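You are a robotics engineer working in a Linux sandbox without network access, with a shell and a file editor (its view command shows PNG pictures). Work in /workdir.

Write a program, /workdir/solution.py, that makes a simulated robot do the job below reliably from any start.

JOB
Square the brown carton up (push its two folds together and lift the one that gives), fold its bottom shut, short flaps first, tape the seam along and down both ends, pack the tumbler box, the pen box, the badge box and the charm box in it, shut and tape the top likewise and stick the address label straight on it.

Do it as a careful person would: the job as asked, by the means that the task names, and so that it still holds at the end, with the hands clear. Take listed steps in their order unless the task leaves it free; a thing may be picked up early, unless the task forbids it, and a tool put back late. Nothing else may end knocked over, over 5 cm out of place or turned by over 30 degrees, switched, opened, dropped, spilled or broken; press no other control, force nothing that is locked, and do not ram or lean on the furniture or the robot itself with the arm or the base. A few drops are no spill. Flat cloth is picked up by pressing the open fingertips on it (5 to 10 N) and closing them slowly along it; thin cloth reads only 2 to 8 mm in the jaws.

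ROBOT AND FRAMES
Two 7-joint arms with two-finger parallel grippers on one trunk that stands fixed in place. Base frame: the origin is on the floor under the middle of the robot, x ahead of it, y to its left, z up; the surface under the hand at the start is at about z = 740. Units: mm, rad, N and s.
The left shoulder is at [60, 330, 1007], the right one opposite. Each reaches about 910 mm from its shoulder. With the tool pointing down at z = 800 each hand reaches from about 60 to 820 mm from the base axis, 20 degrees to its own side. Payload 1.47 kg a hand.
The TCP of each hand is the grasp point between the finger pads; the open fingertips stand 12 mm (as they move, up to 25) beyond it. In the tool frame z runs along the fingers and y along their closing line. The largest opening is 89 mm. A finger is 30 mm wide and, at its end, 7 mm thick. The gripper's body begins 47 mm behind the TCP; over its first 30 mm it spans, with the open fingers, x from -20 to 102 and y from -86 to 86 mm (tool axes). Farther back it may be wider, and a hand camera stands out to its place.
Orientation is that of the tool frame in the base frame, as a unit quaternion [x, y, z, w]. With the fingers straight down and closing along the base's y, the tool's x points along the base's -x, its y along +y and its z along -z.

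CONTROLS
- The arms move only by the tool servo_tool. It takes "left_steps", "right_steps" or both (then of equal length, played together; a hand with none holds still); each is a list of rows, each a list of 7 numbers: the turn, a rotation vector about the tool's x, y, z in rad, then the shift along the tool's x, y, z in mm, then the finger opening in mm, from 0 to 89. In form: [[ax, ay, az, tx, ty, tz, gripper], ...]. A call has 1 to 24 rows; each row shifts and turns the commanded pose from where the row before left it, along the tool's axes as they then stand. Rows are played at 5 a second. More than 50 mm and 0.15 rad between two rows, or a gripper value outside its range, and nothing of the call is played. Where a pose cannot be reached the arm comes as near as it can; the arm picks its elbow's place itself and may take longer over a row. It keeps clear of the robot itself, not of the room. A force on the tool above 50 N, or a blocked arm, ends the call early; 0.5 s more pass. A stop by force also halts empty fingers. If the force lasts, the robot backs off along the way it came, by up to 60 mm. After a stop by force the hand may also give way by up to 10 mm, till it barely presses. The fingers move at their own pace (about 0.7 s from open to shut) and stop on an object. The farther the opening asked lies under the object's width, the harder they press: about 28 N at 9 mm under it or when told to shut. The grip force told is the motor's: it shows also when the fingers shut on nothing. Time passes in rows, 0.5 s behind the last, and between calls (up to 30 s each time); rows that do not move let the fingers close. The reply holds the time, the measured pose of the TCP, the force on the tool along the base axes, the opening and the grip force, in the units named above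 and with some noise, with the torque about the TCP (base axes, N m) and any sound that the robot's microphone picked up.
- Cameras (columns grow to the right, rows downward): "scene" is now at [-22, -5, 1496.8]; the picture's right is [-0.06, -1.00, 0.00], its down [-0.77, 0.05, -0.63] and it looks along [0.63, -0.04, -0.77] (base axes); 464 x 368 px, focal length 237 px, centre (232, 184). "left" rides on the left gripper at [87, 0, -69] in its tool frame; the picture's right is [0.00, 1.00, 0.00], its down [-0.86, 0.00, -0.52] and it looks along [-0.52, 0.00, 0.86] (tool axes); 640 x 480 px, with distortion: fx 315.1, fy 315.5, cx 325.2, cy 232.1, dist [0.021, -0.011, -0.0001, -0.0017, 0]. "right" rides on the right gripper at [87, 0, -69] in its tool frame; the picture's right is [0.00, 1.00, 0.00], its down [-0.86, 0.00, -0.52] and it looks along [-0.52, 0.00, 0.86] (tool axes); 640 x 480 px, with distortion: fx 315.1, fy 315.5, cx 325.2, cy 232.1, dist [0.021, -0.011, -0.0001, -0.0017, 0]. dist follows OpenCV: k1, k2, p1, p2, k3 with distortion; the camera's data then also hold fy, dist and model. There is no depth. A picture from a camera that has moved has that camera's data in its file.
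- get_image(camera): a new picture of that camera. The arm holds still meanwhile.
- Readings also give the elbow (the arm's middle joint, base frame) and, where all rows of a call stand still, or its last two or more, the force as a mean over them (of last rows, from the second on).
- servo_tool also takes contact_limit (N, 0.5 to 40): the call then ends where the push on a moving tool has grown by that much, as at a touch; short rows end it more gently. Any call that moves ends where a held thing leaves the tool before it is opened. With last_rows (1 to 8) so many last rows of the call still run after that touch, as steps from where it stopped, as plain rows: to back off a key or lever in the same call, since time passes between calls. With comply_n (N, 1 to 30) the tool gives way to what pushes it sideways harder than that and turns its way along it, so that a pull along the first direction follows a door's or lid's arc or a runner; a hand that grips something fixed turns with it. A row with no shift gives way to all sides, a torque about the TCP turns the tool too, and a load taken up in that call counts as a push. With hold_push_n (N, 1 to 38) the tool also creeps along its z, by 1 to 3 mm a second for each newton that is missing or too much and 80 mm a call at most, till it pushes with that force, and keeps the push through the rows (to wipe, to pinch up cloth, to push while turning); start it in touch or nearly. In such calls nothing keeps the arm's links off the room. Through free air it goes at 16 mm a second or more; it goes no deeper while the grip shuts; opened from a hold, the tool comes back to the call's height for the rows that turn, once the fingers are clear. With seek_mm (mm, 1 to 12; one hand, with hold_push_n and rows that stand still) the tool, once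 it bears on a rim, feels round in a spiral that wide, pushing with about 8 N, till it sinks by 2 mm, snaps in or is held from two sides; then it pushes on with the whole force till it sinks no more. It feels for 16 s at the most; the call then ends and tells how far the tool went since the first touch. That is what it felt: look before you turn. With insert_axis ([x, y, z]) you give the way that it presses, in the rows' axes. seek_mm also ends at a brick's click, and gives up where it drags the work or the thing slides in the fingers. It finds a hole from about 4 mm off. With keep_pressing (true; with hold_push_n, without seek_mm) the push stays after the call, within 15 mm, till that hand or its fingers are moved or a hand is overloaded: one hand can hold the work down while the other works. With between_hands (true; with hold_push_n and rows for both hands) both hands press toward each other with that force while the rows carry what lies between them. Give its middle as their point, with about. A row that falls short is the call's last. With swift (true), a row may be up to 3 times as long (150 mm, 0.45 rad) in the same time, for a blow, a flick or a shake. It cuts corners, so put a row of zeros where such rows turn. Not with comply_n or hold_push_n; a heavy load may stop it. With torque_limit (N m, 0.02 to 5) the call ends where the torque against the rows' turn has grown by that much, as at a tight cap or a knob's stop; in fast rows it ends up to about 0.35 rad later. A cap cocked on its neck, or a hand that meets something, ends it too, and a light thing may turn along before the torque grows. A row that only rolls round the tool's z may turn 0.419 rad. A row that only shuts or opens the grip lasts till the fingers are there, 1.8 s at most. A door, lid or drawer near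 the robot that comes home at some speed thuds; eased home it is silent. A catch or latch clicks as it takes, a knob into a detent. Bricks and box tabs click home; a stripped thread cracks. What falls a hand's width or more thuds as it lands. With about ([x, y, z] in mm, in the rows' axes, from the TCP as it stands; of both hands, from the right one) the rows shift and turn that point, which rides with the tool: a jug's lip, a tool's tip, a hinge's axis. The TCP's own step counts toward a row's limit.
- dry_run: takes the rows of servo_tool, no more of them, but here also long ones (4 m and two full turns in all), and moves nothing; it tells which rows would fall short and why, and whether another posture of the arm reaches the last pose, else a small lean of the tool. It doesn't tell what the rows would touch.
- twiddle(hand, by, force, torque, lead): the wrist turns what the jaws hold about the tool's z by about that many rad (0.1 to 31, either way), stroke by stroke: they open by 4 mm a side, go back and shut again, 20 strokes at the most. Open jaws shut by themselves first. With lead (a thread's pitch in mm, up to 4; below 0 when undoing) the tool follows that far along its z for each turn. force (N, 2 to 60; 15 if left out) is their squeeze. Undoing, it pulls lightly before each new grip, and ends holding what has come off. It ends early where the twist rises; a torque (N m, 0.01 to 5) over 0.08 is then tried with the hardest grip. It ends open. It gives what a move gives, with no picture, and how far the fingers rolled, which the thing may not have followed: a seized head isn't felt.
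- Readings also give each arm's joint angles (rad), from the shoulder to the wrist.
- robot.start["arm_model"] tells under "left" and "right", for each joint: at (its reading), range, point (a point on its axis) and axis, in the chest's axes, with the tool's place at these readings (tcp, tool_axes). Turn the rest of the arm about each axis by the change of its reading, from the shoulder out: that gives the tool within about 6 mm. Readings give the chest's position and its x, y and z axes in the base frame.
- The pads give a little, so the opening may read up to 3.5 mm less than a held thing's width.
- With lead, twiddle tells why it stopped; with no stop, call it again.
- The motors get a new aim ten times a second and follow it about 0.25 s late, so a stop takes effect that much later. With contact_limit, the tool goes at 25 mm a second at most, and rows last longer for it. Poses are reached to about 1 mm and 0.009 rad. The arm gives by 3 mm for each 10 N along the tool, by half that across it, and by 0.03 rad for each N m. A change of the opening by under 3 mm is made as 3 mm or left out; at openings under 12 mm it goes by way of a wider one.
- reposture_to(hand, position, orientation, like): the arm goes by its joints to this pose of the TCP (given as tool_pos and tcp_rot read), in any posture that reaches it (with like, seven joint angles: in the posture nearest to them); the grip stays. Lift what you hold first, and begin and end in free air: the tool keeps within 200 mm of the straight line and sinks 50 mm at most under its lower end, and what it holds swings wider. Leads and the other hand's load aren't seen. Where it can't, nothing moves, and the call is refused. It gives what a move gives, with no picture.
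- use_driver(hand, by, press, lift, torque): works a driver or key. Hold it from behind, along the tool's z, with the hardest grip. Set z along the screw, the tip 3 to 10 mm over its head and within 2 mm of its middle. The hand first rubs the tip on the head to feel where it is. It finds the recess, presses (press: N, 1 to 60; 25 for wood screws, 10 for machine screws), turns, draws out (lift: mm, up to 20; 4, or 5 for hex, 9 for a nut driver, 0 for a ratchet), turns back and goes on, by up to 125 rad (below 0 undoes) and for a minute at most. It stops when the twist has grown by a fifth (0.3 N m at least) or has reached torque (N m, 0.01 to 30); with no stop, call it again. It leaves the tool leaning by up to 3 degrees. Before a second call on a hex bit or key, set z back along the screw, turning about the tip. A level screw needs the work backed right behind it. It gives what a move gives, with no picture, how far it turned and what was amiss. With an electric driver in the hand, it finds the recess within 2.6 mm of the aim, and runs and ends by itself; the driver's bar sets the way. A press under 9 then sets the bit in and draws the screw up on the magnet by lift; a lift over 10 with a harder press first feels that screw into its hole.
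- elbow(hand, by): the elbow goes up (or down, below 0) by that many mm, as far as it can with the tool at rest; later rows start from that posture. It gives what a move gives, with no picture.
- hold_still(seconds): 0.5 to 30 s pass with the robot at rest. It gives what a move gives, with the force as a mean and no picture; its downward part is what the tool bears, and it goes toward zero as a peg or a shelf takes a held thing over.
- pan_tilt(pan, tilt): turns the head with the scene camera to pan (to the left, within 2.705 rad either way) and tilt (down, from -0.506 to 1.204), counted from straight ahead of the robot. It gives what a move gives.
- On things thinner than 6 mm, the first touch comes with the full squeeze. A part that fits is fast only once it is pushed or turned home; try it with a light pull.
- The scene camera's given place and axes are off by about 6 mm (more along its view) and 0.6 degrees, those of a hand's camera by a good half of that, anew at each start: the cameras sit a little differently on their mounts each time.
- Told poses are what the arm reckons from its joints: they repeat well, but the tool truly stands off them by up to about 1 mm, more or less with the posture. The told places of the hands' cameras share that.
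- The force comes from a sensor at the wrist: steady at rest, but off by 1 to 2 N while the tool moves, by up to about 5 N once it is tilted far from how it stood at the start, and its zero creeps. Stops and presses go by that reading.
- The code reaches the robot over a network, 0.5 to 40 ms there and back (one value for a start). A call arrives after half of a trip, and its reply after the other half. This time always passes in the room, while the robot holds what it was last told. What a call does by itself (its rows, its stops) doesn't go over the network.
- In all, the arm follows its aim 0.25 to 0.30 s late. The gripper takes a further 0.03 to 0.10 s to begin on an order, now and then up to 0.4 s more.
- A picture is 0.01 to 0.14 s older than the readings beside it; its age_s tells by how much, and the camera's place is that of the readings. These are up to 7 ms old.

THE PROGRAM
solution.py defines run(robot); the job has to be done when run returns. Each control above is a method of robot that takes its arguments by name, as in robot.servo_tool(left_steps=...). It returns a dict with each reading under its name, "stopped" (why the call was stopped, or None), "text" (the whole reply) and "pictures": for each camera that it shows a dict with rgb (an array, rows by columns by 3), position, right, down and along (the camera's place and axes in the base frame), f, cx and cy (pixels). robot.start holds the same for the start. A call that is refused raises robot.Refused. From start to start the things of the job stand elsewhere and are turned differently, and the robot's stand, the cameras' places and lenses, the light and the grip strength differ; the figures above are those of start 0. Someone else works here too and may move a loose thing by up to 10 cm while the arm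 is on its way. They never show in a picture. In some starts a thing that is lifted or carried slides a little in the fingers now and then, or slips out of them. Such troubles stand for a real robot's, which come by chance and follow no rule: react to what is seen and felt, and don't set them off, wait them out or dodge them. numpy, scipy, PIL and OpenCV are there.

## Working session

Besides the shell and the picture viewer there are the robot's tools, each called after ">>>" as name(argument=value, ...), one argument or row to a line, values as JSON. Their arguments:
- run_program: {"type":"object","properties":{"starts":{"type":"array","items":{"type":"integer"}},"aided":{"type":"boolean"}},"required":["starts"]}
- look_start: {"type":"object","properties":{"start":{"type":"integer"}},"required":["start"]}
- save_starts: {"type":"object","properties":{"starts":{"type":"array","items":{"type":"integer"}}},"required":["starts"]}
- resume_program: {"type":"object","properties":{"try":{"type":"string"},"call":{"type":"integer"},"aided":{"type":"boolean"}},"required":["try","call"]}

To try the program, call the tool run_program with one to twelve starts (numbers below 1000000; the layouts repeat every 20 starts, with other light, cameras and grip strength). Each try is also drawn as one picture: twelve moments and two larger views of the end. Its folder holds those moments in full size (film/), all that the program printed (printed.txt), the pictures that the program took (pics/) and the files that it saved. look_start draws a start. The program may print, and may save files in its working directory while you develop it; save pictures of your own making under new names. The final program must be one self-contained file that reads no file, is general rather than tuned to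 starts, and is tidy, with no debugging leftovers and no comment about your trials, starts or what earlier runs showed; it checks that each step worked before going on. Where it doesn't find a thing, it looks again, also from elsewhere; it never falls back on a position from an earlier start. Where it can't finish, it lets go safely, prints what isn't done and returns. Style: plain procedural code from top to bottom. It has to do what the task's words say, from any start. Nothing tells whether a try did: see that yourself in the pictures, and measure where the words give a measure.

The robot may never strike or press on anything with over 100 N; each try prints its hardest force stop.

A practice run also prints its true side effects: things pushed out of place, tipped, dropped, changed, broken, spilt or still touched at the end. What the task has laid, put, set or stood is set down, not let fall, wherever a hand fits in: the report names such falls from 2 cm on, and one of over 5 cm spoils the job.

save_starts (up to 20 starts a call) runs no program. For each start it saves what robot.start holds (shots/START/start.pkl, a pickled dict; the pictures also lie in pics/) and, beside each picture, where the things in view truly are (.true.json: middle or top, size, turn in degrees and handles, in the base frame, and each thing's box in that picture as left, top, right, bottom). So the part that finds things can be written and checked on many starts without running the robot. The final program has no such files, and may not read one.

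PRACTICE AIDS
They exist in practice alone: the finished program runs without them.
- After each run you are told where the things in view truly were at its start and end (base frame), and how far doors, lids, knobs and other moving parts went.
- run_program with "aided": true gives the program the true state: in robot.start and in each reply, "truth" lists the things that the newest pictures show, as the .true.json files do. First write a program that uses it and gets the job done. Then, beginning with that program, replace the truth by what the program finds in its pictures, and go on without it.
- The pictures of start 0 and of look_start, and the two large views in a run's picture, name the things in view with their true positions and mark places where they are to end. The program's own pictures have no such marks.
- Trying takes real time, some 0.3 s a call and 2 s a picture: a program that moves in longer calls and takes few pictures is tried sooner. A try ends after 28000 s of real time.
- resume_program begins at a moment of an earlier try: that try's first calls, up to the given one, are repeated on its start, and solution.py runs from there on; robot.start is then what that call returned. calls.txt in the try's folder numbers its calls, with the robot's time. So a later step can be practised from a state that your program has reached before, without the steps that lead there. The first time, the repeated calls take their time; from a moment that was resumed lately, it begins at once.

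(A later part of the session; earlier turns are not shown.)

```bash
cd /workdir/src; cat p1_motion.py p8_run.py d0_debug.py
```

```text
"""Makes up the order carton, packs it, tapes it and labels it.

Units are mm, N, s and degrees (joints in rad). A pose is (place of the TCP, tool axes, finger opening).
A step that cannot be finished raises RuntimeError with the reason.
"""
import itertools
import re

import cv2
import numpy as np
from scipy.spatial.transform import Rotation

X, Y, Z = np.eye(3)
HANDS = ('left', 'right')
SIDE = {'left': 1, 'right': -1}
TABLE = 740
EASY_POSTURE = np.array([0.6, -0.3, -0.4, 2.0, -0.2, 1.3, 0.0])
PARTS = {'gun': [((-88, -16), (135, 24, 48)), ((35, 10), (100, 100, 60)), ((110, -35), (100, 50, 60))],
         'label block': [((0, 0), (58, 96, 90)), ((0, 0), (117, 78, 92)), ((0, 0), (76, 116, 12))]}

state = {}      # the robot, its last readings and what each hand was last told
things = {}     # name -> upright block on the table: place 'at', heading 'turn' and 'size'


# ---------------------------------------------------------------- geometry

def sin(angle):
    return np.sin(np.radians(angle))


def cos(angle):
    return np.cos(np.radians(angle))


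def unit(vector):
    return np.asarray(vector, float) / np.linalg.norm(vector)


def heading(angle):
    return np.array([cos(angle), sin(angle), 0.0])


def bearing(vector):
    return np.degrees(np.arctan2(vector[1], vector[0]))


def wrap(angle, period=360):
    return (angle + period / 2) % period - period / 2


def spin(axis, angle):
    return Rotation.from_rotvec(unit(axis) * np.radians(angle)).as_matrix()


def frame(along, camera_side):
    """Tool axes with the fingers along one direction and the camera toward another."""
    z = unit(along)
    x = unit(camera_side - z * (camera_side @ z))
    return np.column_stack([x, np.cross(z, x), z])


def point(place, height):
    return np.array([place[0], place[1], height], float)


def block(place, turn, size):
    return {'at': point(place, TABLE), 'turn': turn, 'size': np.array(size, float)}


def finger_length(opening):
    """How far the fingertips stand beyond the TCP."""
    return np.interp(opening, [0, 30, 45, 60, 75, 89], [25, 24.3, 23, 21, 17.5, 12])


def tips_at(place, axes, opening):
    return place - finger_length(opening) * axes[:, 2], axes, opening


def tips_on(place, normal, axes, opening):
    """The pose in which the fingertips, their middle over a place, just touch a face with that normal."""
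    stand_off = 15 * abs(normal @ axes[:, 0]) + (7 + opening / 2) * abs(normal @ axes[:, 1])
    return tips_at(place + stand_off * normal, axes, opening)


def shifted(pose, by):
    return (pose[0] + by, *pose[1:])


def opened(pose, opening):
    return pose[0], pose[1], opening


def between(start, goal, count):
    turn = Rotation.from_matrix(start[1].T @ goal[1]).as_rotvec()
    return [(start[0] + (goal[0] - start[0]) * k / count,
             start[1] @ Rotation.from_rotvec(turn * k / count).as_matrix(), goal[2]) for k in range(1, count + 1)]


def apart(one, other):
    """Distance and angle between two poses."""
    return np.linalg.norm(one[0] - other[0]), np.degrees(Rotation.from_matrix(one[1].T @ other[1]).magnitude())


def rows_needed(start, goal, step, twist):
    distance, angle = apart(start, goal)
    return int(max(distance / step, angle / twist)) + 1


def filled_in(path):
    poses = [path[0]]
    for start, goal in zip(path, path[1:]):
        poses += between(start, goal, rows_needed(start, goal, 40, 8))
    return poses


# ---------------------------------------------------------------- room to move

def hand_points(opening, load=()):
    """Points on the skin of the hand and of what it carries, in tool axes."""
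    tip, half = finger_length(opening), opening / 2
    parts = [((-15, 15), (half, half + 8), (tip - 22, tip)), ((-15, 15), (half, half + 16), (tip - 42, tip - 22)),
             ((-15, 15), (0, half + 42), (-47, -33)), ((-30, 30), (0, 52), (-150, -47)),
             ((30, 105), (0, 16), (-95, -62)), ((-58, -30), (0, 25), (-115, -80)), ((-40, 40), (0, 40), (-285, -150))]
    points = []
    for part in parts:
        ticks = [np.linspace(low, high, int((high - low) / 28) + 2) for low, high in part]
        points.append(np.stack(np.meshgrid(*ticks), -1).reshape(-1, 3))
    points = np.vstack(points)
    return np.vstack([points, points * [1, -1, 1], np.reshape(load, (-1, 3))])


def gaps(points, blocks):
    """The distance of each point from the nearest block, below 0 inside."""
    nearest = np.full(points.shape[:-1], 999.0)
    for thing in blocks:
        along, offset = heading(thing['turn']), points - thing['at']
        outside = np.stack([abs(offset @ along) - thing['size'][0] / 2,
                            abs(offset @ np.cross(Z, along)) - thing['size'][1] / 2, offset[..., 2] - thing['size'][2]])
        nearest = np.minimum(nearest, np.linalg.norm(np.maximum(outside, 0), axis=0) + np.minimum(outside.max(0), 0))
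    return nearest


def parts_of(name, thing):
    return [block(thing['at'] + spin(Z, thing['turn']) @ point(middle, 0), thing['turn'], size)
            for middle, size in PARTS.get(name, [((0, 0), thing['size'])])]


def others(*names):
    return state['fixtures'] + [part for name, thing in things.items() if name not in names for part in parts_of(name, thing)]


def swept(poses, load=()):
    return np.vstack([place + hand_points(opening, load) @ axes.T for place, axes, opening in poses])


def points_of(thing):
    """Points all through a block."""
    ticks = [np.linspace(-side / 2, side / 2, int(side / 25) + 2) for side in thing['size']]
    local = np.stack(np.meshgrid(*ticks), -1).reshape(-1, 3) + thing['size'][2] / 2 * Z
    return thing['at'] + local @ spin(Z, thing['turn']).T


def clearance(poses, blocks, load=()):
    return gaps(swept(poses, load), blocks).min()


# ---------------------------------------------------------------- the arms' joints

def arm_chain(hand, postures):
    """Tool place, tool axes, joint places and joint axes for each row of joint angles."""
    model = state['model'][hand]
    axes, origin = np.tile(np.eye(3), (len(postures), 1, 1)), np.tile(state['chest'], (len(postures), 1))
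    places, directions = [], []
    for axis, place, angle in zip(model['axis'], model['point'], (postures - model['at']).T[:, :, None, None]):
        places.append(axes @ place + origin)
        directions.append(axes @ axis)
        skew = np.cross(np.eye(3), unit(axis))
        axes = axes @ (np.eye(3) + np.sin(angle) * skew + (1 - np.cos(angle)) * (skew @ skew))
        origin = places[-1] - axes @ place
    return axes @ model['tcp'] + origin, axes @ model['tool_axes'].T, np.stack(places, 1), np.stack(directions, 1)


def solve_arm(hand, pose, postures, rounds):
    """Draws each posture to the pose by the least change; gives the postures, their misses and joint places."""
    limits = state['model'][hand]['range']
    for _ in range(rounds):
        place, axes, joints, directions = arm_chain(hand, postures)
        error = np.c_[(pose[0] - place) / 300, np.cross(axes, pose[1], axisa=1, axisb=0).sum(1) / 2]
        jacobian = np.concatenate([np.cross(directions, place[:, None] - joints) / 300, directions], 2)
        normal = jacobian.transpose(0, 2, 1) @ jacobian + 1e-3 * np.eye(6)
        change = (jacobian @ np.linalg.solve(normal, error[..., None]))[..., 0]
        change *= np.minimum(1, 0.4 / (1e-9 + abs(change).max(1)))[:, None]
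        postures = np.clip(postures + change, *limits.T)
    place, axes, joints, _ = arm_chain(hand, postures)
    return postures, np.linalg.norm(pose[0] - place, axis=1) + 100 * np.linalg.norm(axes - pose[1], axis=(1, 2)), joints


def ease(hand, postures, path):
    """How well the arm follows a path from each posture: about its least margin to a joint limit, in rad."""
    low, high = state['model'][hand]['range'].T
    score = np.full(len(postures), 0.5)
    for pose in filled_in(path):
        after, miss, joints = solve_arm(hand, pose, postures, 3)
        forearm = np.linspace(joints[:, 3], joints[:, 5], 5)
        score = np.min([score, np.minimum(after - low, high - after).min(1) - np.maximum(0, miss - 2) / 10,
                        0.9 - abs(after - postures).max(1), (joints[:, 3, 2] - 880) / 300, (joints[:, 5, 2] - TABLE - 60) / 100,
                        (gaps(forearm, others()).min(0) - 50) / 100], axis=0)
        postures = after
    return score


def postures_for(hand, path, count=120):
    """Postures at the start of a path, each with its ease."""
    seeds = np.random.default_rng(0).uniform(-1, 1, (count, 7)) * [1.2, 0.8, 1.2, 0.6, 2.8, 1.5, 2.8]
    postures, miss, _ = solve_arm(hand, path[0], EASY_POSTURE + seeds, 30)
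    postures = postures[miss < 2]
    return postures, ease(hand, postures, path) if len(postures) else np.zeros(0)


def reachable(hand, path, margin=0.15):
    if any(stretch(hand, pose) > 730 for pose in path):
        return False
    return max(postures_for(hand, path, 60)[1], default=0) > margin


def shoulder(hand):
    return state['chest'] + state['model'][hand]['point'][0]


def stretch(hand, pose):
    """The distance of the wrist from the shoulder."""
    return np.linalg.norm(pose[0] - 247 * pose[1][:, 2] - shoulder(hand))


# ---------------------------------------------------------------- readings and moves

def note(reply):
    state['readings'].update(reply)
    state['rips'] += len(re.findall(r'\brip\b', reply['text']))     # the sound of tape coming off its roll
    return reply


def reading(hand, name):
    return np.array(state['readings'][hand + '_' + name], float)


def measured(hand):
    return reading(hand, 'tool_pos'), Rotation.from_quat(reading(hand, 'tcp_rot')).as_matrix(), state['aim'][hand][2]


def aim(hand):
    return state['aim'][hand]


def force(hand):
    return reading(hand, 'contact_force')


def wait(seconds):
    note(state['robot'].hold_still(seconds=seconds))


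def begin(robot):
    state.update(robot=robot, readings=dict(robot.start), chest=np.array(robot.start['chest position'], float),
                 aim={hand: (None, None, 89) for hand in HANDS}, load={hand: () for hand in HANDS}, fixtures=[], touches=[],
                 rips=0, slide=0, camera_error={hand: np.zeros(3) for hand in HANDS},
                 tints={camera: [] for camera in (*HANDS, 'scene')})
    things.clear()
    state['model'] = {hand: {key: np.array(value, float) for key, value in robot.start['arm_model'][hand].items()}
                      for hand in HANDS}
    state['aim'] = {hand: measured(hand) for hand in HANDS}


def rows_of(poses):
    return [np.r_[Rotation.from_matrix(a[1].T @ b[1]).as_rotvec(), a[1].T @ (b[0] - a[0]), b[2]].tolist()
            for a, b in zip(poses, poses[1:])]


def move(paths, step=40, twist=7.5, resumes=4, **limits):
    """Takes one hand or both through their lists of poses. Gives why it was stopped, or None.

    The robot also stops where open fingertips lose touch with a thing; then the move goes on.
    """
    poses = {hand: [aim(hand)] for hand in paths}
    for goals in zip(*paths.values()):
        count = max(rows_needed(poses[hand][-1], goal, step, twist) for hand, goal in zip(paths, goals))
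        for hand, goal in zip(paths, goals):
            poses[hand] += between(poses[hand][-1], goal, count)
    for first in range(0, min(map(len, poses.values())) - 1, 24):
        rows = {}
        for hand in paths:
            part = poses[hand][first:first + 25]
            rows[hand + '_steps'] = rows_of(part)
            state['aim'][hand] = part[-1]
        reply = note(state['robot'].servo_tool(**rows, **limits))
        if reply['stopped']:
            state['aim'] = {hand: measured(hand) for hand in HANDS}
            lost = re.search(r'row (\d+) \((\w+) hand\): the held thing left', reply['stopped'])
            if lost and resumes and not len(state['load'][lost[2]]):
                return move({hand: poses[hand][first + int(lost[1]):] for hand in paths}, step, twist, resumes - 1, **limits)
            return reply['stopped']
        for hand in paths:
            distance, angle = apart(aim(hand), measured(hand))
            if max(distance, 2 * angle) > 10 + 3 * np.linalg.norm(force(hand)):
                state['aim'][hand] = measured(hand)
                return 'the %s arm fell short' % hand
    return None


def go(hand, *path, **options):
    return move({hand: path}, **options)


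def insist(stopped):
    if stopped:
        raise RuntimeError('a move was stopped: ' + stopped)


def both(pose_of, *stages, **options):
    """Moves both hands through the same stages; pose_of(hand, *stage) is a hand's pose at a stage."""
    return move({hand: [pose_of(hand, *stage) for stage in stages] for hand in HANDS}, **options)


def bear_down(hand, pose, newtons):
    """Presses down at a pose with that force; gives how far above the pose the hand stays."""
    depth = 0
    for _ in range(7):
        go(hand, shifted(pose, -depth * Z), step=8)
        missing = newtons - force(hand)[2]
        if abs(missing) < 2:
            break
        depth += np.clip(0.6 * missing, -7, 7)
    return measured(hand)[0][2] - pose[0][2]


def back_off(hand, *path):
    """A move away from a touch, slow at first."""
    stopped = go(hand, path[0], step=15)
    return go(hand, *path) if stopped or path[1:] else None


def set_jaws(hand, opening):
    if go(hand, opened(aim(hand), opening)):
        go(hand, opened(aim(hand), opening))


def raised(hand, pose, height):
    """The pose lifted to a height, and drawn toward the shoulder as far as the arm's length demands."""
    pose = shifted(pose, max(0, height - pose[0][2]) * Z)
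    for _ in range(40):
        if stretch(hand, pose) > 670:
            pose = shifted(pose, 10 * unit(point(shoulder(hand) - pose[0] + 247 * pose[1][:, 2], 0)))
    return pose


def way_over(hand, start, goal):
    """The lowest way from one pose to another that keeps the hand and its load off everything."""
    load = state['load'][hand]
    room = min(25, clearance([start, goal], others(), load) - 2)
    way = [start, goal]
    for height in range(880, 1240, 50):
        if clearance(filled_in(way), others(), load) >= room:
            break
        way = [start, raised(hand, start, height), opened(raised(hand, goal, height), goal[2]), goal]
    return way


def swing_room(hand, *postures):
    """The hand's least clearance while the joints turn evenly from one posture to the next."""
    postures = [reading(hand, 'joint angles'), *postures]
    places, axes, _, _ = arm_chain(hand, np.vstack([np.linspace(a, b, 16) for a, b in zip(postures, postures[1:])]))
    return clearance([(place, axis, 89) for place, axis in zip(places, axes)], others(), state['load'][hand])


def swing(hand, posture, halvings=2):
    """Turns the joints evenly to a posture, in halves where the robot refuses the whole swing."""
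    place, axes, _, _ = arm_chain(hand, posture[None])
    try:
        note(state['robot'].reposture_to(hand=hand, position=place[0].tolist(), like=posture.tolist(),
                                         orientation=Rotation.from_matrix(axes[0]).as_quat().tolist()))
    except state['robot'].Refused:
        halfway = (reading(hand, 'joint angles') + posture) / 2
        return halvings > 0 and swing(hand, halfway, halvings - 1) and swing(hand, posture, halvings - 1)
    state['aim'][hand] = measured(hand)
    return True


def swing_like(hand, pose, posture):
    """Turns the arm by its joints to a pose or above it, in about the given posture, if there is room for that."""
    goals = [solve_arm(hand, shifted(pose, height * Z), posture[None], 30)[0][0] for height in (0, 100, 200)]
    upright = (reading(hand, 'joint angles') + goals[0]) / 2
    upright[[1, 3]] = 0, 2.4        # the upper arm straight up and the forearm level
    ways = [[goal] for goal in goals] + [[upright, goal] for goal in goals]
    return any(swing_room(hand, *way) > 25 and all(swing(hand, stage) for stage in way) for way in ways)


def swing_to(hand, path, tried):
    """Turns the arm by its joints to the start of a path, into a posture not yet tried that can follow the rest."""
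    room = min(35, swing_room(hand, reading(hand, 'joint angles')) - 3)
    postures, scores = postures_for(hand, path)
    costs = (0.03 * abs(postures - reading(hand, 'joint angles')).sum(1) + 0.05 * abs(postures - EASY_POSTURE)[:, :4].sum(1)
             - scores)
    refused = []
    for posture in [postures[index] for index in np.argsort(costs) if scores[index] > 0.05]:
        if any(abs(posture - other).max() < 0.5 for other in tried + refused) or swing_room(hand, posture) < room:
            continue
        if swing(hand, posture):
            tried.append(posture)
            return True
        refused.append(posture)
        if len(refused) > 3:
            break
    return False


def change_posture(hand, path, tried):
    """High above the table, swings the arm into a posture from which it can follow the path, and goes to its start."""
    reach_of_load = np.linalg.norm(np.reshape(state['load'][hand], (-1, 3)), axis=1).max(initial=0)
    height = TABLE + 100 + max(170, things['carton']['size'][2] if 'carton' in things else 0, reach_of_load)
    if aim(hand)[0][2] < height - 30:
        go(hand, raised(hand, aim(hand), height))
    home = (np.array([380, 400 * SIDE[hand], height]), *path[0][1:])
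    places = [home, path[0]] if reach_of_load else [path[0], home]
    for toward in (0, 90, -90):
        for entry in [raised(hand, pose, height + more) for more in (0, 150) for pose in places]:
            way = way_over(hand, entry, path[0])
            if swing_to(hand, way + path[1:], tried):
                return go(hand, *way)
        swing_to(hand, [(home[0] + 130 * Z, frame(X - Z, heading(toward)), 89)], [])
    return go(hand, *way_over(hand, aim(hand), path[0]))


def can_follow(hand, path):
    """Whether the arm as it stands gets along a path, both by its model and by the robot's dry run."""
    poses = [aim(hand), *path]
    return (ease(hand, reading(hand, 'joint angles')[None], poses)[0] > 0.03
            and 'fall short' not in state['robot'].dry_run(**{hand + '_steps': rows_of(poses)[:24]})['text'])


def travel(hand, *path):
    """Brings the hand through free air to the first pose of a path, in a posture that can follow the rest.

    Gives why it was stopped, or None.
    """
    path, stopped, tried = list(path), 'short', []
    way = way_over(hand, aim(hand), path[0])
    if ease(hand, reading(hand, 'joint angles')[None], way + path[1:])[0] > 0.12:
        stopped = go(hand, *way[1:])
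    for _ in range(4):
        arrived = not stopped and (len(path) == 1 or can_follow(hand, path[1:]))
        blocked = stopped and 'short' not in stopped
        if arrived or blocked:
            break
        stopped = change_posture(hand, path, tried)
    return stopped


def set_elbow(hand, height):
    note(state['robot'].elbow(hand=hand, by=float(np.clip(height - reading(hand, 'elbow')[2], -300, 300))))


def park(hand):
    """Takes the hand to its own side, out of the other's way and out of the head camera's view."""
    place = np.array([330, 520 * SIDE[hand] - 60, 1020.0])
    travel(hand, (place, frame(-Z + 0.4 * X, heading(-60 * SIDE[hand])), aim(hand)[2]))


def take_posture(hand, pose, posture):
    """Brings the hand high above a pose, with the arm in about the given posture."""
    go(hand, raised(hand, aim(hand), 1020))
    if not swing_like(hand, raised(hand, pose, 1020), posture):
        park(hand)
        swing_like(hand, raised(hand, pose, 1020), posture)


# ---------------------------------------------------------------- the job

def let_go():
    """Sets down whatever is still held and takes both hands away."""
    if state.get('carton held'):
        move({hand: [shifted(aim(hand), (TABLE + 60 - aim(hand)[0][2]) * Z)] for hand in HANDS}, contact_limit=5)
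        release_carton()
    if 'gun home' in state and 'gun' not in things:
        lay_gun_down()
    for hand in HANDS:
        if len(state['load'][hand]):
            lower(hand, shifted(aim(hand), (TABLE + 50 - aim(hand)[0][2]) * Z))
            release(hand, reading(hand, 'width') + 12)
        back_off(hand, raised(hand, aim(hand), 1020))
        park(hand)


def run(robot):
    begin(robot)
    steps = [('finding the things', survey), ('choosing a place to work', choose_work_place),
             ('squaring the carton up', square_up), ('standing it on its top flaps', stand_carton),
             ('folding the bottom', fold_flaps, INVERTED), ('taping the bottom', tape_seam, INVERTED),
             ('turning the carton over', flip_carton), ('packing the boxes', pack_boxes),
             ('folding the top', fold_flaps, UPRIGHT), ('taping the top', tape_seam, UPRIGHT),
             ('sticking the label on', stick_label)]
    try:
        while steps:
            steps[0][1](*steps[0][2:])
            steps.pop(0)
        print('The carton is packed, taped and labelled.')
    except Exception as trouble:
        print('Stopped: %s. Not done: %s.' % (trouble, ', '.join(step[0] for step in steps)))
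    try:
        let_go()
    except Exception as trouble:
        print('The hands could not be parked: %s.' % trouble)


# ---------------------------------------------------------------- development only
import json, time, sys, traceback
np.set_printoptions(precision=1, suppress=True, linewidth=200)
LOG = open('log.txt', 'w')
TRUE = {}
def log(*a):
    print('%.0f' % state['readings'].get('clock', 0), *a, file=LOG, flush=True)
def save(camera, name):
    c = state['robot'].get_image(camera=camera)['pictures'][camera]
    cv2.imwrite(name + '.png', c['rgb'][..., ::-1])
    json.dump({k: (v.tolist() if hasattr(v, 'tolist') else v) for k, v in c.items() if k != 'rgb'}, open(name + '.json', 'w'))
_move, _change_posture, _spot, _picture = move, change_posture, spot, picture
def caller():
    f = sys._getframe(2); names = []
    while f and len(names) < 2:
        if f.f_code.co_name not in ('go', 'move', '<lambda>', 'both', 'wrapped', '<listcomp>'): names.append(f.f_code.co_name)
        f = f.f_back
    return '<'.join(names)
def move(paths, *a, **k):
    if len(a) > 2: log('RESUMED', state['readings']['stopped'][:70], *[force(h) for h in paths])
    r = _move(paths, *a, **k)
    log(caller(), *['%s %s F%s w%.1f' % (h[0], measured(h)[0].round().astype(int), force(h), reading(h, 'width')) + (' g%.0f' % reading(h, 'finger_force') if 'gun' not in things and h == 'right' else '') for h in paths], state['readings'].get('text', '').partition('heard')[2].strip().split('\n')[0][:40], ('STOP ' + r[:110]) if r else '')
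    if r and 'short' in r: log('   joints', [reading(h, 'joint angles').round(2).tolist() for h in paths], [p[-1][0] for p in paths.values()], state['readings']['text'].split('head pan')[-1][20:250].strip())
    return r
def change_posture(hand, path, tried):
    q = reading(hand, 'joint angles'); r = _change_posture(hand, path, tried); log('POSTURE', hand, q, reading(hand, 'joint angles'), r or ''); return r
COUNT = [0]
def picture(camera):
    robot = state['robot']
    class Spy:
        def get_image(self, camera):
            r = robot.get_image(camera=camera); c = r['pictures'][camera]; COUNT[0] += 1; name = 'v%02d' % COUNT[0]
            cv2.imwrite(name + '.png', c['rgb'][..., ::-1])
            json.dump(dict({k: (v.tolist() if hasattr(v, 'tolist') else v) for k, v in c.items() if k != 'rgb'}, camera=camera), open(name + '.json', 'w'))
            TRUE.clear(); TRUE.update({t['name'].replace('brown carton ', ''): t for t in r.get('truth', [])})
            return r
    state['robot'] = Spy()
    try: return _picture(camera)
    finally: state['robot'] = robot
def spot(view, name):
    f = _spot(view, name); t = TRUE.get({'gun': 'blue tape gun'}.get(name, name)); s = ''
    if t and 'centre' in t: s = 'true %s %s' % (t['centre'], t['yaw'])
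    if name == 'carton' and 'left wall' in TRUE and 'right wall' in TRUE and 'brown carton' in TRUE:
        s = 'true %s %s ' % ((np.array(TRUE['left wall']['centre']) + TRUE['right wall']['centre']) / 2, TRUE['brown carton']['yaw'] + 180) + ' '.join('%s=%.0f' % (''.join(w[0] if w != 'back' else 'k' for w in n.split()), t['now']) for n, t in sorted(TRUE.items()) if 'now' in t)
    log('SPOT v%02d' % COUNT[0], name, f and '%s %.1f form %d %s' % (f['at'][:2], f['turn'], f['form'], 'clear' if f['clear'] else 'UNCLEAR'), s)
    return f
def traced(f):
    def wrapped(*a, **k):
        log('==', f.__name__, *[x for x in a if isinstance(x, (str, int, float, tuple)) and len(str(x)) < 40])
        try: r = f(*a, **k)
        except Exception as e: log('RAISED', f.__name__, repr(e)[:200], '' if isinstance(e, RuntimeError) else traceback.format_exc()); raise
        if isinstance(r, (bool, np.bool_, float)): log('   ->', f.__name__, r if isinstance(r, (bool, np.bool_)) else round(r, 1))
        if f.__name__ in KEEP: dump(f.__name__)
        return r
    return wrapped
KEEP = ('survey', 'choose_work_place', 'square_up', 'stand_carton', 'fold_flaps', 'tape_seam', 'flip_carton', 'pack_boxes', 'pack', 'stick_label')
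def dump(name):
    wait(0.5)
    d = {k: v for k, v in state.items() if k not in ('robot', 'readings', 'sounds', 'work room', 'fixtures')}
    import pickle; pickle.dump((d, things, state['fixtures']), open('at%04.0f_%s.pkl' % (state['readings']['clock'], name), 'wb'))
for n in KEEP + ('plan_drag', 'raise_fold', 'turn_carton', 'true_up_camera', 'fold_short_flaps', 'fold_long_flaps', 'bridge_flaps', 'take_gun', 'turn_gun_round', 'tip_gun_over', 'touch_right_end', 'allow_for_slide', 'centre_carton', 'run_tape', 'poise_gun', 'lay_gun_down', 'keep_gun_at_home', 'hold_beside_seam', 'roll', 'lift_gun', 'move_aside', 'lay_flat', 'make_room_for', 'carry', 'seize', 'lower', 'bear_down', 'inside', 'tape_share', 'is_taped', 'lay_label', 'rub_label', 'push_to_near_wall', 'take_label', 'let_go'):
    globals()[n] = traced(globals()[n])

def restore(robot, data):
    import pickle, base64
    d, t, f = pickle.loads(base64.b64decode(data))
    state.update(d); state.update(robot=robot, readings=dict(robot.start), sounds=[], fixtures=f); things.update(t)
    state['work room'] = np.zeros((1, 3))
_match = match
def match(view, name, *a):
    f = _match(view, name, *a)
    if name == 'label': log('LABEL v%02d' % COUNT[0], f, TRUE.get('address label'))
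    return f
_set_elbow = set_elbow
def set_elbow(hand, height):
    e = reading(hand, 'elbow'); _set_elbow(hand, height); log('ELBOW', hand, e, reading(hand, 'elbow'), reading(hand, 'joint angles').round(2).tolist())
_swing_like = swing_like
def swing_like(hand, pose, posture):
    q = reading(hand, 'joint angles'); r = _swing_like(hand, pose, posture); log('SWING', hand, q, reading(hand, 'joint angles'), r); return r

def snap(tag, *cameras):
    for camera in cameras:
        r = state['robot'].get_image(camera=camera); cv2.imwrite('s%04.0f_%s_%s.png' % (state['readings']['clock'], tag, camera), r['pictures'][camera]['rgb'][..., ::-1])
        for t in r.get('truth', []):
            if 'label' in t['name']: log('TRUTH', tag, {k: v for k, v in t.items() if k not in ('box',)})
def snapped(f, *cameras):
    def wrapped(*a, **k):
        r = f(*a, **k); snap('label', *cameras); return r
    return wrapped
for n in ('take_label', 'lay_label'):
    globals()[n] = snapped(globals()[n], 'left', 'scene')
_can_follow = can_follow
def can_follow(hand, path):
    e = ease(hand, reading(hand, 'joint angles')[None], [aim(hand), *path])[0]
    t = state['robot'].dry_run(**{hand + '_steps': rows_of([aim(hand), *path])[:24]})['text']; ok = e > 0.03 and 'fall short' not in t
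    if not ok: log('CANNOT', hand, 'ease %.2f' % e, reading(hand, 'joint angles').round(2).tolist(), len(path), t[:220].replace('\n', ' | '))
    return ok
```

```bash
cd /workdir/src; cat p6_tape.py
```

```text
# ---------------------------------------------------------------- taping

GUN_TILT = 43       # of the fingers from the normal of the gun's side; the handle then rests against the palm
GRIPPING_POSTURE = np.array([-0.6, -0.3, 0.1, 2.4, 0.9, 0.7, 1.7])
TAPING_POSTURE = np.array([1.6, -1.6, -1.45, 1.5, -0.5, 1.2, -0.25])       # the elbow out to the right
BRIDGING_POSTURE = np.array([0.7, 0.2, 0.15, 1.9, 0.15, 0.5, -0.3])        # the left elbow high, clear of the right wrist
ROLLER = 11         # its radius
PUSH = 10           # on the roller


def gun_pose(roller, ahead, up):
    """The hand on the gun's handle, from the roller's place, the way that the gun points, and the side of its roll."""
    side = np.cross(ahead, up)
    return roller - 187 * ahead + 33.5 * up + side, frame(ahead * sin(GUN_TILT) - side * cos(GUN_TILT), -ahead), 0


def resting_gun_pose(gun):
    ahead, up = heading(gun['turn']), heading(gun['turn'] + 90)
    return gun_pose(gun['at'] + 141.5 * ahead - 50.5 * up + 31.5 * Z, ahead, up)


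def carrying_pose():
    """The gun still on its side, high up to the right of the carton."""
    return gun_pose(np.array([640, -600, 1020]), X, Y)


def taping_pose(along, height, angle):
    """The roller at a place over the seam, with the gun at an angle to the seam."""
    seam = heading(things['carton']['turn'])
    ahead = -seam * cos(angle) - Z * sin(angle)
    return gun_pose(in_carton(along, 0, height) - state['slide'] * ahead, ahead, Z * cos(angle) - seam * sin(angle))


def hovering_pose(top, angle):
    """The gun well above the right end of the carton, turned about the grip."""
    return taping_pose(-170 - 190 * cos(angle + 10), top + 260 - 190 * sin(angle + 10), angle)


def taping_stages(top):
    """The roller's way up the right end, along the seam and down the left end: place, height, gun angle, face's slope.

    The gun points into each face, since a push across it would pry the jaws open.
    """
    end = LENGTH / 2 + ROLLER
    return ([(-end, top - depth, 143, 180) for depth in (48, 34, 20, 8)]
            + [(along, top + ROLLER, np.interp(along, [-120, 0, 120], [108, 88, 50]), 90) for along in np.linspace(-114, 114, 11)]
            + [(end, top - depth, 12, 0) for depth in (6, 20, 34, 48)])


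def approach_path(top):
    along, height, angle, _ = taping_stages(top)[0]
    return [hovering_pose(top, angle), taping_pose(along - 30, top + 50, angle), taping_pose(along - 30, height, angle)]


def leaving_path(top, along, height, angle):
    """Off the face that the roller is on, and up. A level gun would bring the wrist against the left shoulder."""
    away = np.sign(along) * (height < top)
    return [taping_pose(along + 12 * away, height + 15 * (not away), angle), taping_pose(along + 12 * away, top + 45, max(angle, 35))]


def stroke_path(top):
    stages = [stage[:3] for stage in taping_stages(top)]
    return approach_path(top) + [taping_pose(*stage) for stage in stages] + leaving_path(top, *stages[-1])


def has_gun():
    """A twist can wedge the handle, so that the jaws stand wider than it is."""
    return 18 < reading('right', 'width') < 45 and reading('right', 'finger_force') > 8


def butt_pose(gun, camera_side, lean, rise=0):
    """The hand on the butt of a gun that rests on its nose at an angle rise. The fingers point toward the nose by lean."""
    ahead, up = heading(gun['turn']), heading(gun['turn'] + 90 - 180 * gun['form'])
    grip = spin(np.cross(Z, ahead), rise) @ (33 * Z - (262 + rise / 4) * ahead)
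    return gun['at'] + 150 * ahead - 16 * up + grip, frame(ahead * sin(lean) - Z * cos(lean), camera_side * ahead), 0


def turn_gun_round():
    """Lifts a gun that lies badly by its butt, so that it swings down between the jaws, and lays it down at its own place."""
    gun, home = things['gun'], state['gun home']
    for lean, side in itertools.product((15, -10, -30), (-1, 1)):
        grip = opened(butt_pose(gun, side, lean), 56)
        hanging = [raised('right', butt_pose(gun, side, other), TABLE + 340) for other in (30, 0)]
        path = [over(grip), grip, *hanging]
        if clearance(filled_in(path), others('gun')) > 8 and reachable('right', path):
            break
    else:
        raise RuntimeError('the tape gun lies out of reach')
    insist(travel('right', *path))
    found = match(picture('right'), 'gun', [forms_of('gun')[gun['form']][1]], gun['at'], [gun['turn']])
    if found['seen'] > 0.5 and np.linalg.norm(found['at'] - gun['at']) < 20:
        grip = opened(butt_pose(dict(gun, at=found['at'], turn=found['turn']), side, lean), 56)
    if not (go('right', over(grip), over(grip, 45), step=25) or go('right', grip, contact_limit=8)):
        set_jaws('right', 0)
    if has_gun():
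        things.pop('gun')
        state['load']['right'] = cuboid((160, 140, 285))
        go('right', *hanging, step=12, twist=4)
        arc = [butt_pose(home, side * (1 - 2 * gun['form']), 25, rise) for rise in range(80, -1, -10)]
        if has_gun():
            insist(travel('right', shifted(arc[0], 25 * Z), *arc) and has_gun())
        if has_gun():
            go('right', *arc, step=10, twist=4, contact_limit=9)
        things['gun'] = home
    release('right', 56)
    back_off('right', over(aim('right')))


def tip_gun_over(view):
    """Pushes a gun that stands on its edge onto its side. Its roll is sought at both ends of the handle."""
    handle = things['gun']
    ahead = max(heading(handle['turn']), -heading(handle['turn']), key=lambda way: sample(
        view, coloured(view, 'tape'), handle['at'] + 70 * Z + np.linspace(80, 130, 12)[:, None] * way).sum())
    middle = handle['at'] + 120 * ahead
    things['gun'] = block(handle['at'] + 87 * ahead, bearing(ahead), handle['size'])
    for way, side in itertools.product((np.cross(Z, ahead), np.cross(ahead, Z)), (ahead, -ahead)):
        path = [tips_at(middle + offset * way + height * Z, frame(-Z, side), 0)
                for offset, height in ((-60, 180), (-60, 80), (35, 80), (35, 180))]
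        if (on_table(middle + 110 * way) and gaps((middle + 70 * way)[None], others('gun'))[0] > 50
                and clearance(filled_in(path), others('gun')) > 8 and reachable('right', path)):
            insist(travel('right', *path))
            go('right', *path[1:3], contact_limit=10)
            return back_off('right', shifted(aim('right'), 100 * Z))
    raise RuntimeError('there is no room to lay the tape gun on its side')


def take_gun():
    """Grips the gun by its handle, coming down behind the roll, and lifts it."""
    for _ in range(6):
        view = find('gun')
        gun = things['gun']
        if gun['form'] == 2:
            tip_gun_over(view)
            continue
        rest = opened(resting_gun_pose(gun), 56)
        ready = shifted(over(rest, 20), 125 * Z)
        path = [ready, rest, raised('right', rest, 1000), carrying_pose()]
        if not is_home(gun) and (gun['form'] or clearance(filled_in(path), others('gun')) < 8 or not reachable('right', path)):
            turn_gun_round()
            continue
        swing_like('right', carrying_pose(), GRIPPING_POSTURE)
        insist(travel('right', *path))
        found = match(picture('right'), 'gun', [forms_of('gun')[0][1]], gun['at'], [gun['turn']])
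        if found['seen'] < 0.15 or np.linalg.norm(found['at'] - gun['at']) > 20:
            continue
        if not (go('right', shifted(ready, -85 * Z), step=25) or go('right', over(rest, 20), rest, contact_limit=8)):
            set_jaws('right', 0)
            if holds('right', 23) and not go('right', shifted(aim('right'), 50 * Z), step=8) and holds('right', 23):
                body = np.vstack([points_of(part) for part in parts_of('gun', things.pop('gun'))])
                state['load']['right'], state['slide'] = (body - rest[0]) @ rest[1], 0
                return
        set_jaws('right', 56)
        back_off('right', over(aim('right'), 20), ready)
    raise RuntimeError('the tape gun could not be picked up')


def lay_gun_down():
    """Lays the gun at its own place, if it is still in the hand."""
    rest = resting_gun_pose(state['gun home'])
    if has_gun():
        swing_like('right', carrying_pose(), GRIPPING_POSTURE)
        above = [raised('right', rest, 1000), shifted(rest, 60 * Z)]
        stopped = travel('right', *above, rest) or go('right', above[1], step=30)
        insist(has_gun() and stopped)
    if has_gun():
        lower('right', rest)
    release('right', 56)
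    things['gun'] = state['gun home']
    back_off('right', over(aim('right'), 20), raised('right', over(aim('right'), 20), 950))


def is_home(gun):
    home = state['gun home']
    return gun['form'] == 0 and np.linalg.norm(gun['at'] - home['at']) < 25 and abs(wrap(gun['turn'] - home['turn'])) < 15


def keep_gun_at_home():
    """Looks whether the gun lies where it belongs, and brings it there if it slipped from the hand."""
    for _ in range(4):
        find('gun')
        if is_home(things['gun']):
            return
        take_gun()
        lay_gun_down()
    raise RuntimeError('the tape gun could not be put back')


def holding_pose(top):
    return tips_on(in_carton(75, 66, top), Z, pitched(heading(things['carton']['turn'] - 40), 35), 0)


def bridge_flaps(top):
    """The left fingertips press both long flaps shut, one on each side of the seam."""
    seam = heading(things['carton']['turn'])
    path = [tips_on(in_carton(70, 0, top + height), Z, pitched(seam, pitch), 76)
            for height, pitch in ((85, 60), (0, 60), (-5, 48), (-8, 35))]
    make_way('left', *path)
    take_posture('left', path[0], BRIDGING_POSTURE)
    insist(travel('left', *path, holding_pose(top), shifted(holding_pose(top), 120 * Z)))
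    set_elbow('left', 1300)
    insist(go('left', *path[1:], step=7, twist=4))
    if bear_down('left', shifted(path[-1], 8 * Z), 23) > 7:
        raise RuntimeError('the flaps do not lie flat')


def hold_beside_seam(top):
    """The left fingertips leave the seam to the gun and hold the carton down by its far flap."""
    pose = holding_pose(top)
    back_off('left', shifted(aim('left'), 35 * Z))
    insist(go('left', opened(shifted(pose, 35 * Z), 76), shifted(pose, 25 * Z)))
    bear_down('left', pose, 22)
    go('left', shifted(aim('left'), 6 * heading(things['carton']['turn']) - 2 * Z), step=3)       # against the roller's last push


def push_on(normal):
    return (force('right') - state['tare']) @ normal


def roll(stages, extra):
    """Rolls along one face with an even push. Gives the depth, beyond the arm's give, that this took."""
    seam = heading(things['carton']['turn'])
    for along, height, angle, slope in stages:
        normal = seam * cos(slope) + Z * sin(slope)
        give = 0.7 + 1.1 * sin(angle + 10 - slope) ** 2       # mm per N
        state['roller at'] = along, height, angle
        for _ in range(5):
            insist(go('right', shifted(taping_pose(along, height, angle), -(PUSH * give + extra) * normal), step=6, twist=3))
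            missing = PUSH - push_on(normal)
            if reading('right', 'width') > 23.5:
                missing = min(missing, 0)
            extra += 0.7 * missing * give
            if abs(extra) > 20 or reading('right', 'width') > 28:
                raise RuntimeError('the gun or the carton has shifted')
            if missing < 1.5:
                break
    return extra


def allow_for_slide(extra):
    """A roller that meets the carton early shows that the gun has slid forward in the jaws."""
    early = max(0, -3 - extra)
    state['slide'] += early
    if state['slide'] > 28:
        raise RuntimeError('the gun has slid too far in the jaws')
    return extra + early


def check_tape_runs():
    """The tape does not take under a roller that stands askew."""
    if not state['rips']:
        raise RuntimeError('no tape comes off the roll')
    state['rips'] = 0


def round_corner(along, height, angle):
    """Carries the last push on toward an edge, so that the roller goes over it by itself."""
    pressed = aim('right')[0] - taping_pose(*state['roller at'])[0]
    state['roller at'] = along, height, angle
    insist(go('right', shifted(taping_pose(along, height, angle), pressed), step=4, twist=3))


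def poise_gun(top):
    """Brings the gun over the right end, in the posture in which the arm can make the whole stroke."""
    hover = approach_path(top)[0]
    entry = shifted(hover, np.array([0, -120, 0]))
    insist(go('right', raised('right', aim('right'), 1000), carrying_pose(), step=30))
    if not swing_like('right', entry, TAPING_POSTURE):
        insist(change_posture('right', [entry, *stroke_path(top)], []))
    insist(go('right', entry, hover))
    set_elbow('right', 1075)
    wait(0.5)
    state['tare'] = force('right')      # the gun's weight, and the sensor's zero at this tilt


def touch_right_end(top):
    """Comes down beside the right end and feels for it with the roller. Gives how much farther it is than it seemed."""
    along, height, angle, _ = taping_stages(top)[0]
    hover, above, beside = approach_path(top)
    insist(go('right', hover, above, step=25))
    state['roller at'], state['rips'] = (along - 30, height, angle), 0
    insist(go('right', beside, contact_limit=7))
    go('right', taping_pose(along + 12, height, angle), step=3, contact_limit=4)
    return (measured('right')[0] - taping_pose(along, height, angle)[0]) @ heading(things['carton']['turn'])


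def run_tape(top):
    """The roller comes clear of each edge before it is pushed onto the next face; pushed into an edge it would jam."""
    stages = taping_stages(top)
    roll(stages[:4], allow_for_slide(touch_right_end(top)) - 5)
    for height in range(2, 40, 5):
        round_corner(stages[0][0], top + height, 135)
        if height > ROLLER and push_on(-heading(things['carton']['turn'])) < 2:
            break
    check_tape_runs()
    insist(go('right', taping_pose(stages[4][0], top + max(height, ROLLER + 4), stages[4][2]), step=6, twist=3))
    extra = allow_for_slide(roll(stages[4:10], -2))
    check_tape_runs()
    hold_beside_seam(top)
    allow_for_slide(roll(stages[10:-4], extra))
    check_tape_runs()
    round_corner(LENGTH / 2 + 6, top + ROLLER, 32)
    along, height, angle, _ = stages[-4]
    insist(go('right', taping_pose(along + 8, top + 3, 22), taping_pose(along + 8, height, angle), step=4, twist=3))
    roll(stages[-4:], -2)


def lift_gun(top):
    """Draws the gun off the carton, which cuts the tape, and takes it back above it, under the left arm."""
    if 'roller at' in state:
        along, height, angle = state.pop('roller at')
        offset = measured('right')[0] - taping_pose(along, height, angle)[0]
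        path = [shifted(pose, point(offset, max(0, offset[2]))) for pose in leaving_path(top, along, height, angle)]
        if back_off('right', *path):
            go('right', taping_pose(along + 6 * np.sign(along), top + 60, max(angle, 50)), step=10, twist=4)
        go('right', taping_pose(min(along, -60), top + 90, max(angle, 35)), hovering_pose(top, 60))


def tape_share(view, places):
    """The share of these places in line with the seam at which the tape stands out from the card beside it."""
    across = heading(things['carton']['turn'] - 90)
    points = np.array([[place + offset * across for offset in (-12, -6, 6, 12, -56, -46, 46, 56)] for place in places])
    saturation, value = (np.median(sample(view, view[key], points).reshape(-1, 2, 4), axis=2) for key in ('saturation', 'value'))
    return np.mean((saturation[:, 0] > saturation[:, 1] + 0.08) | (value[:, 0] > 1.12 * value[:, 1]))


def is_taped(top):
    """Looks at the seam and at both ends."""
    size = (LENGTH, WIDTH, top - TABLE)
    state['carton forms'] = [(size, [(cuboid(size), 1), (cuboid((LENGTH - 20, 56, 0), foot=size[2]), 0)])]
    if tape_share(find_carton(), [in_carton(along, 0, top) for along in range(-110, 111, 10)]) < 0.85:
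        things['carton']['size'][2] += 60
        return False
    for hand, aside in (('right', 85), ('left', -40)):
        tail = [in_carton(SIDE[hand] * LENGTH / 2, 0, top - depth) for depth in range(12, 41, 4)]
        if tape_share(look(hand, tail[-1], 260, 45, aside), tail) < 0.85:
            return False
    return True


def tape_seam(top):
    for _ in range(7):
        persist(bridge_flaps, top)
        things['carton']['size'][2] = top - TABLE
        take_gun()
        try:
            poise_gun(top)
            run_tape(top)
        except RuntimeError as trouble:
            print('A stroke of tape was broken off: %s.' % trouble)
        lift_gun(top)
        lay_gun_down()
        back_off('left', shifted(aim('left'), 100 * Z))
        try:
            keep_gun_at_home()
        except RuntimeError as trouble:
            if has_gun():
                raise
            print('The tape gun is not back in its place: %s.' % trouble)
        if is_taped(top):
            return
        centre_carton(top)
    raise RuntimeError('the tape does not run along the seam and down both ends')
```

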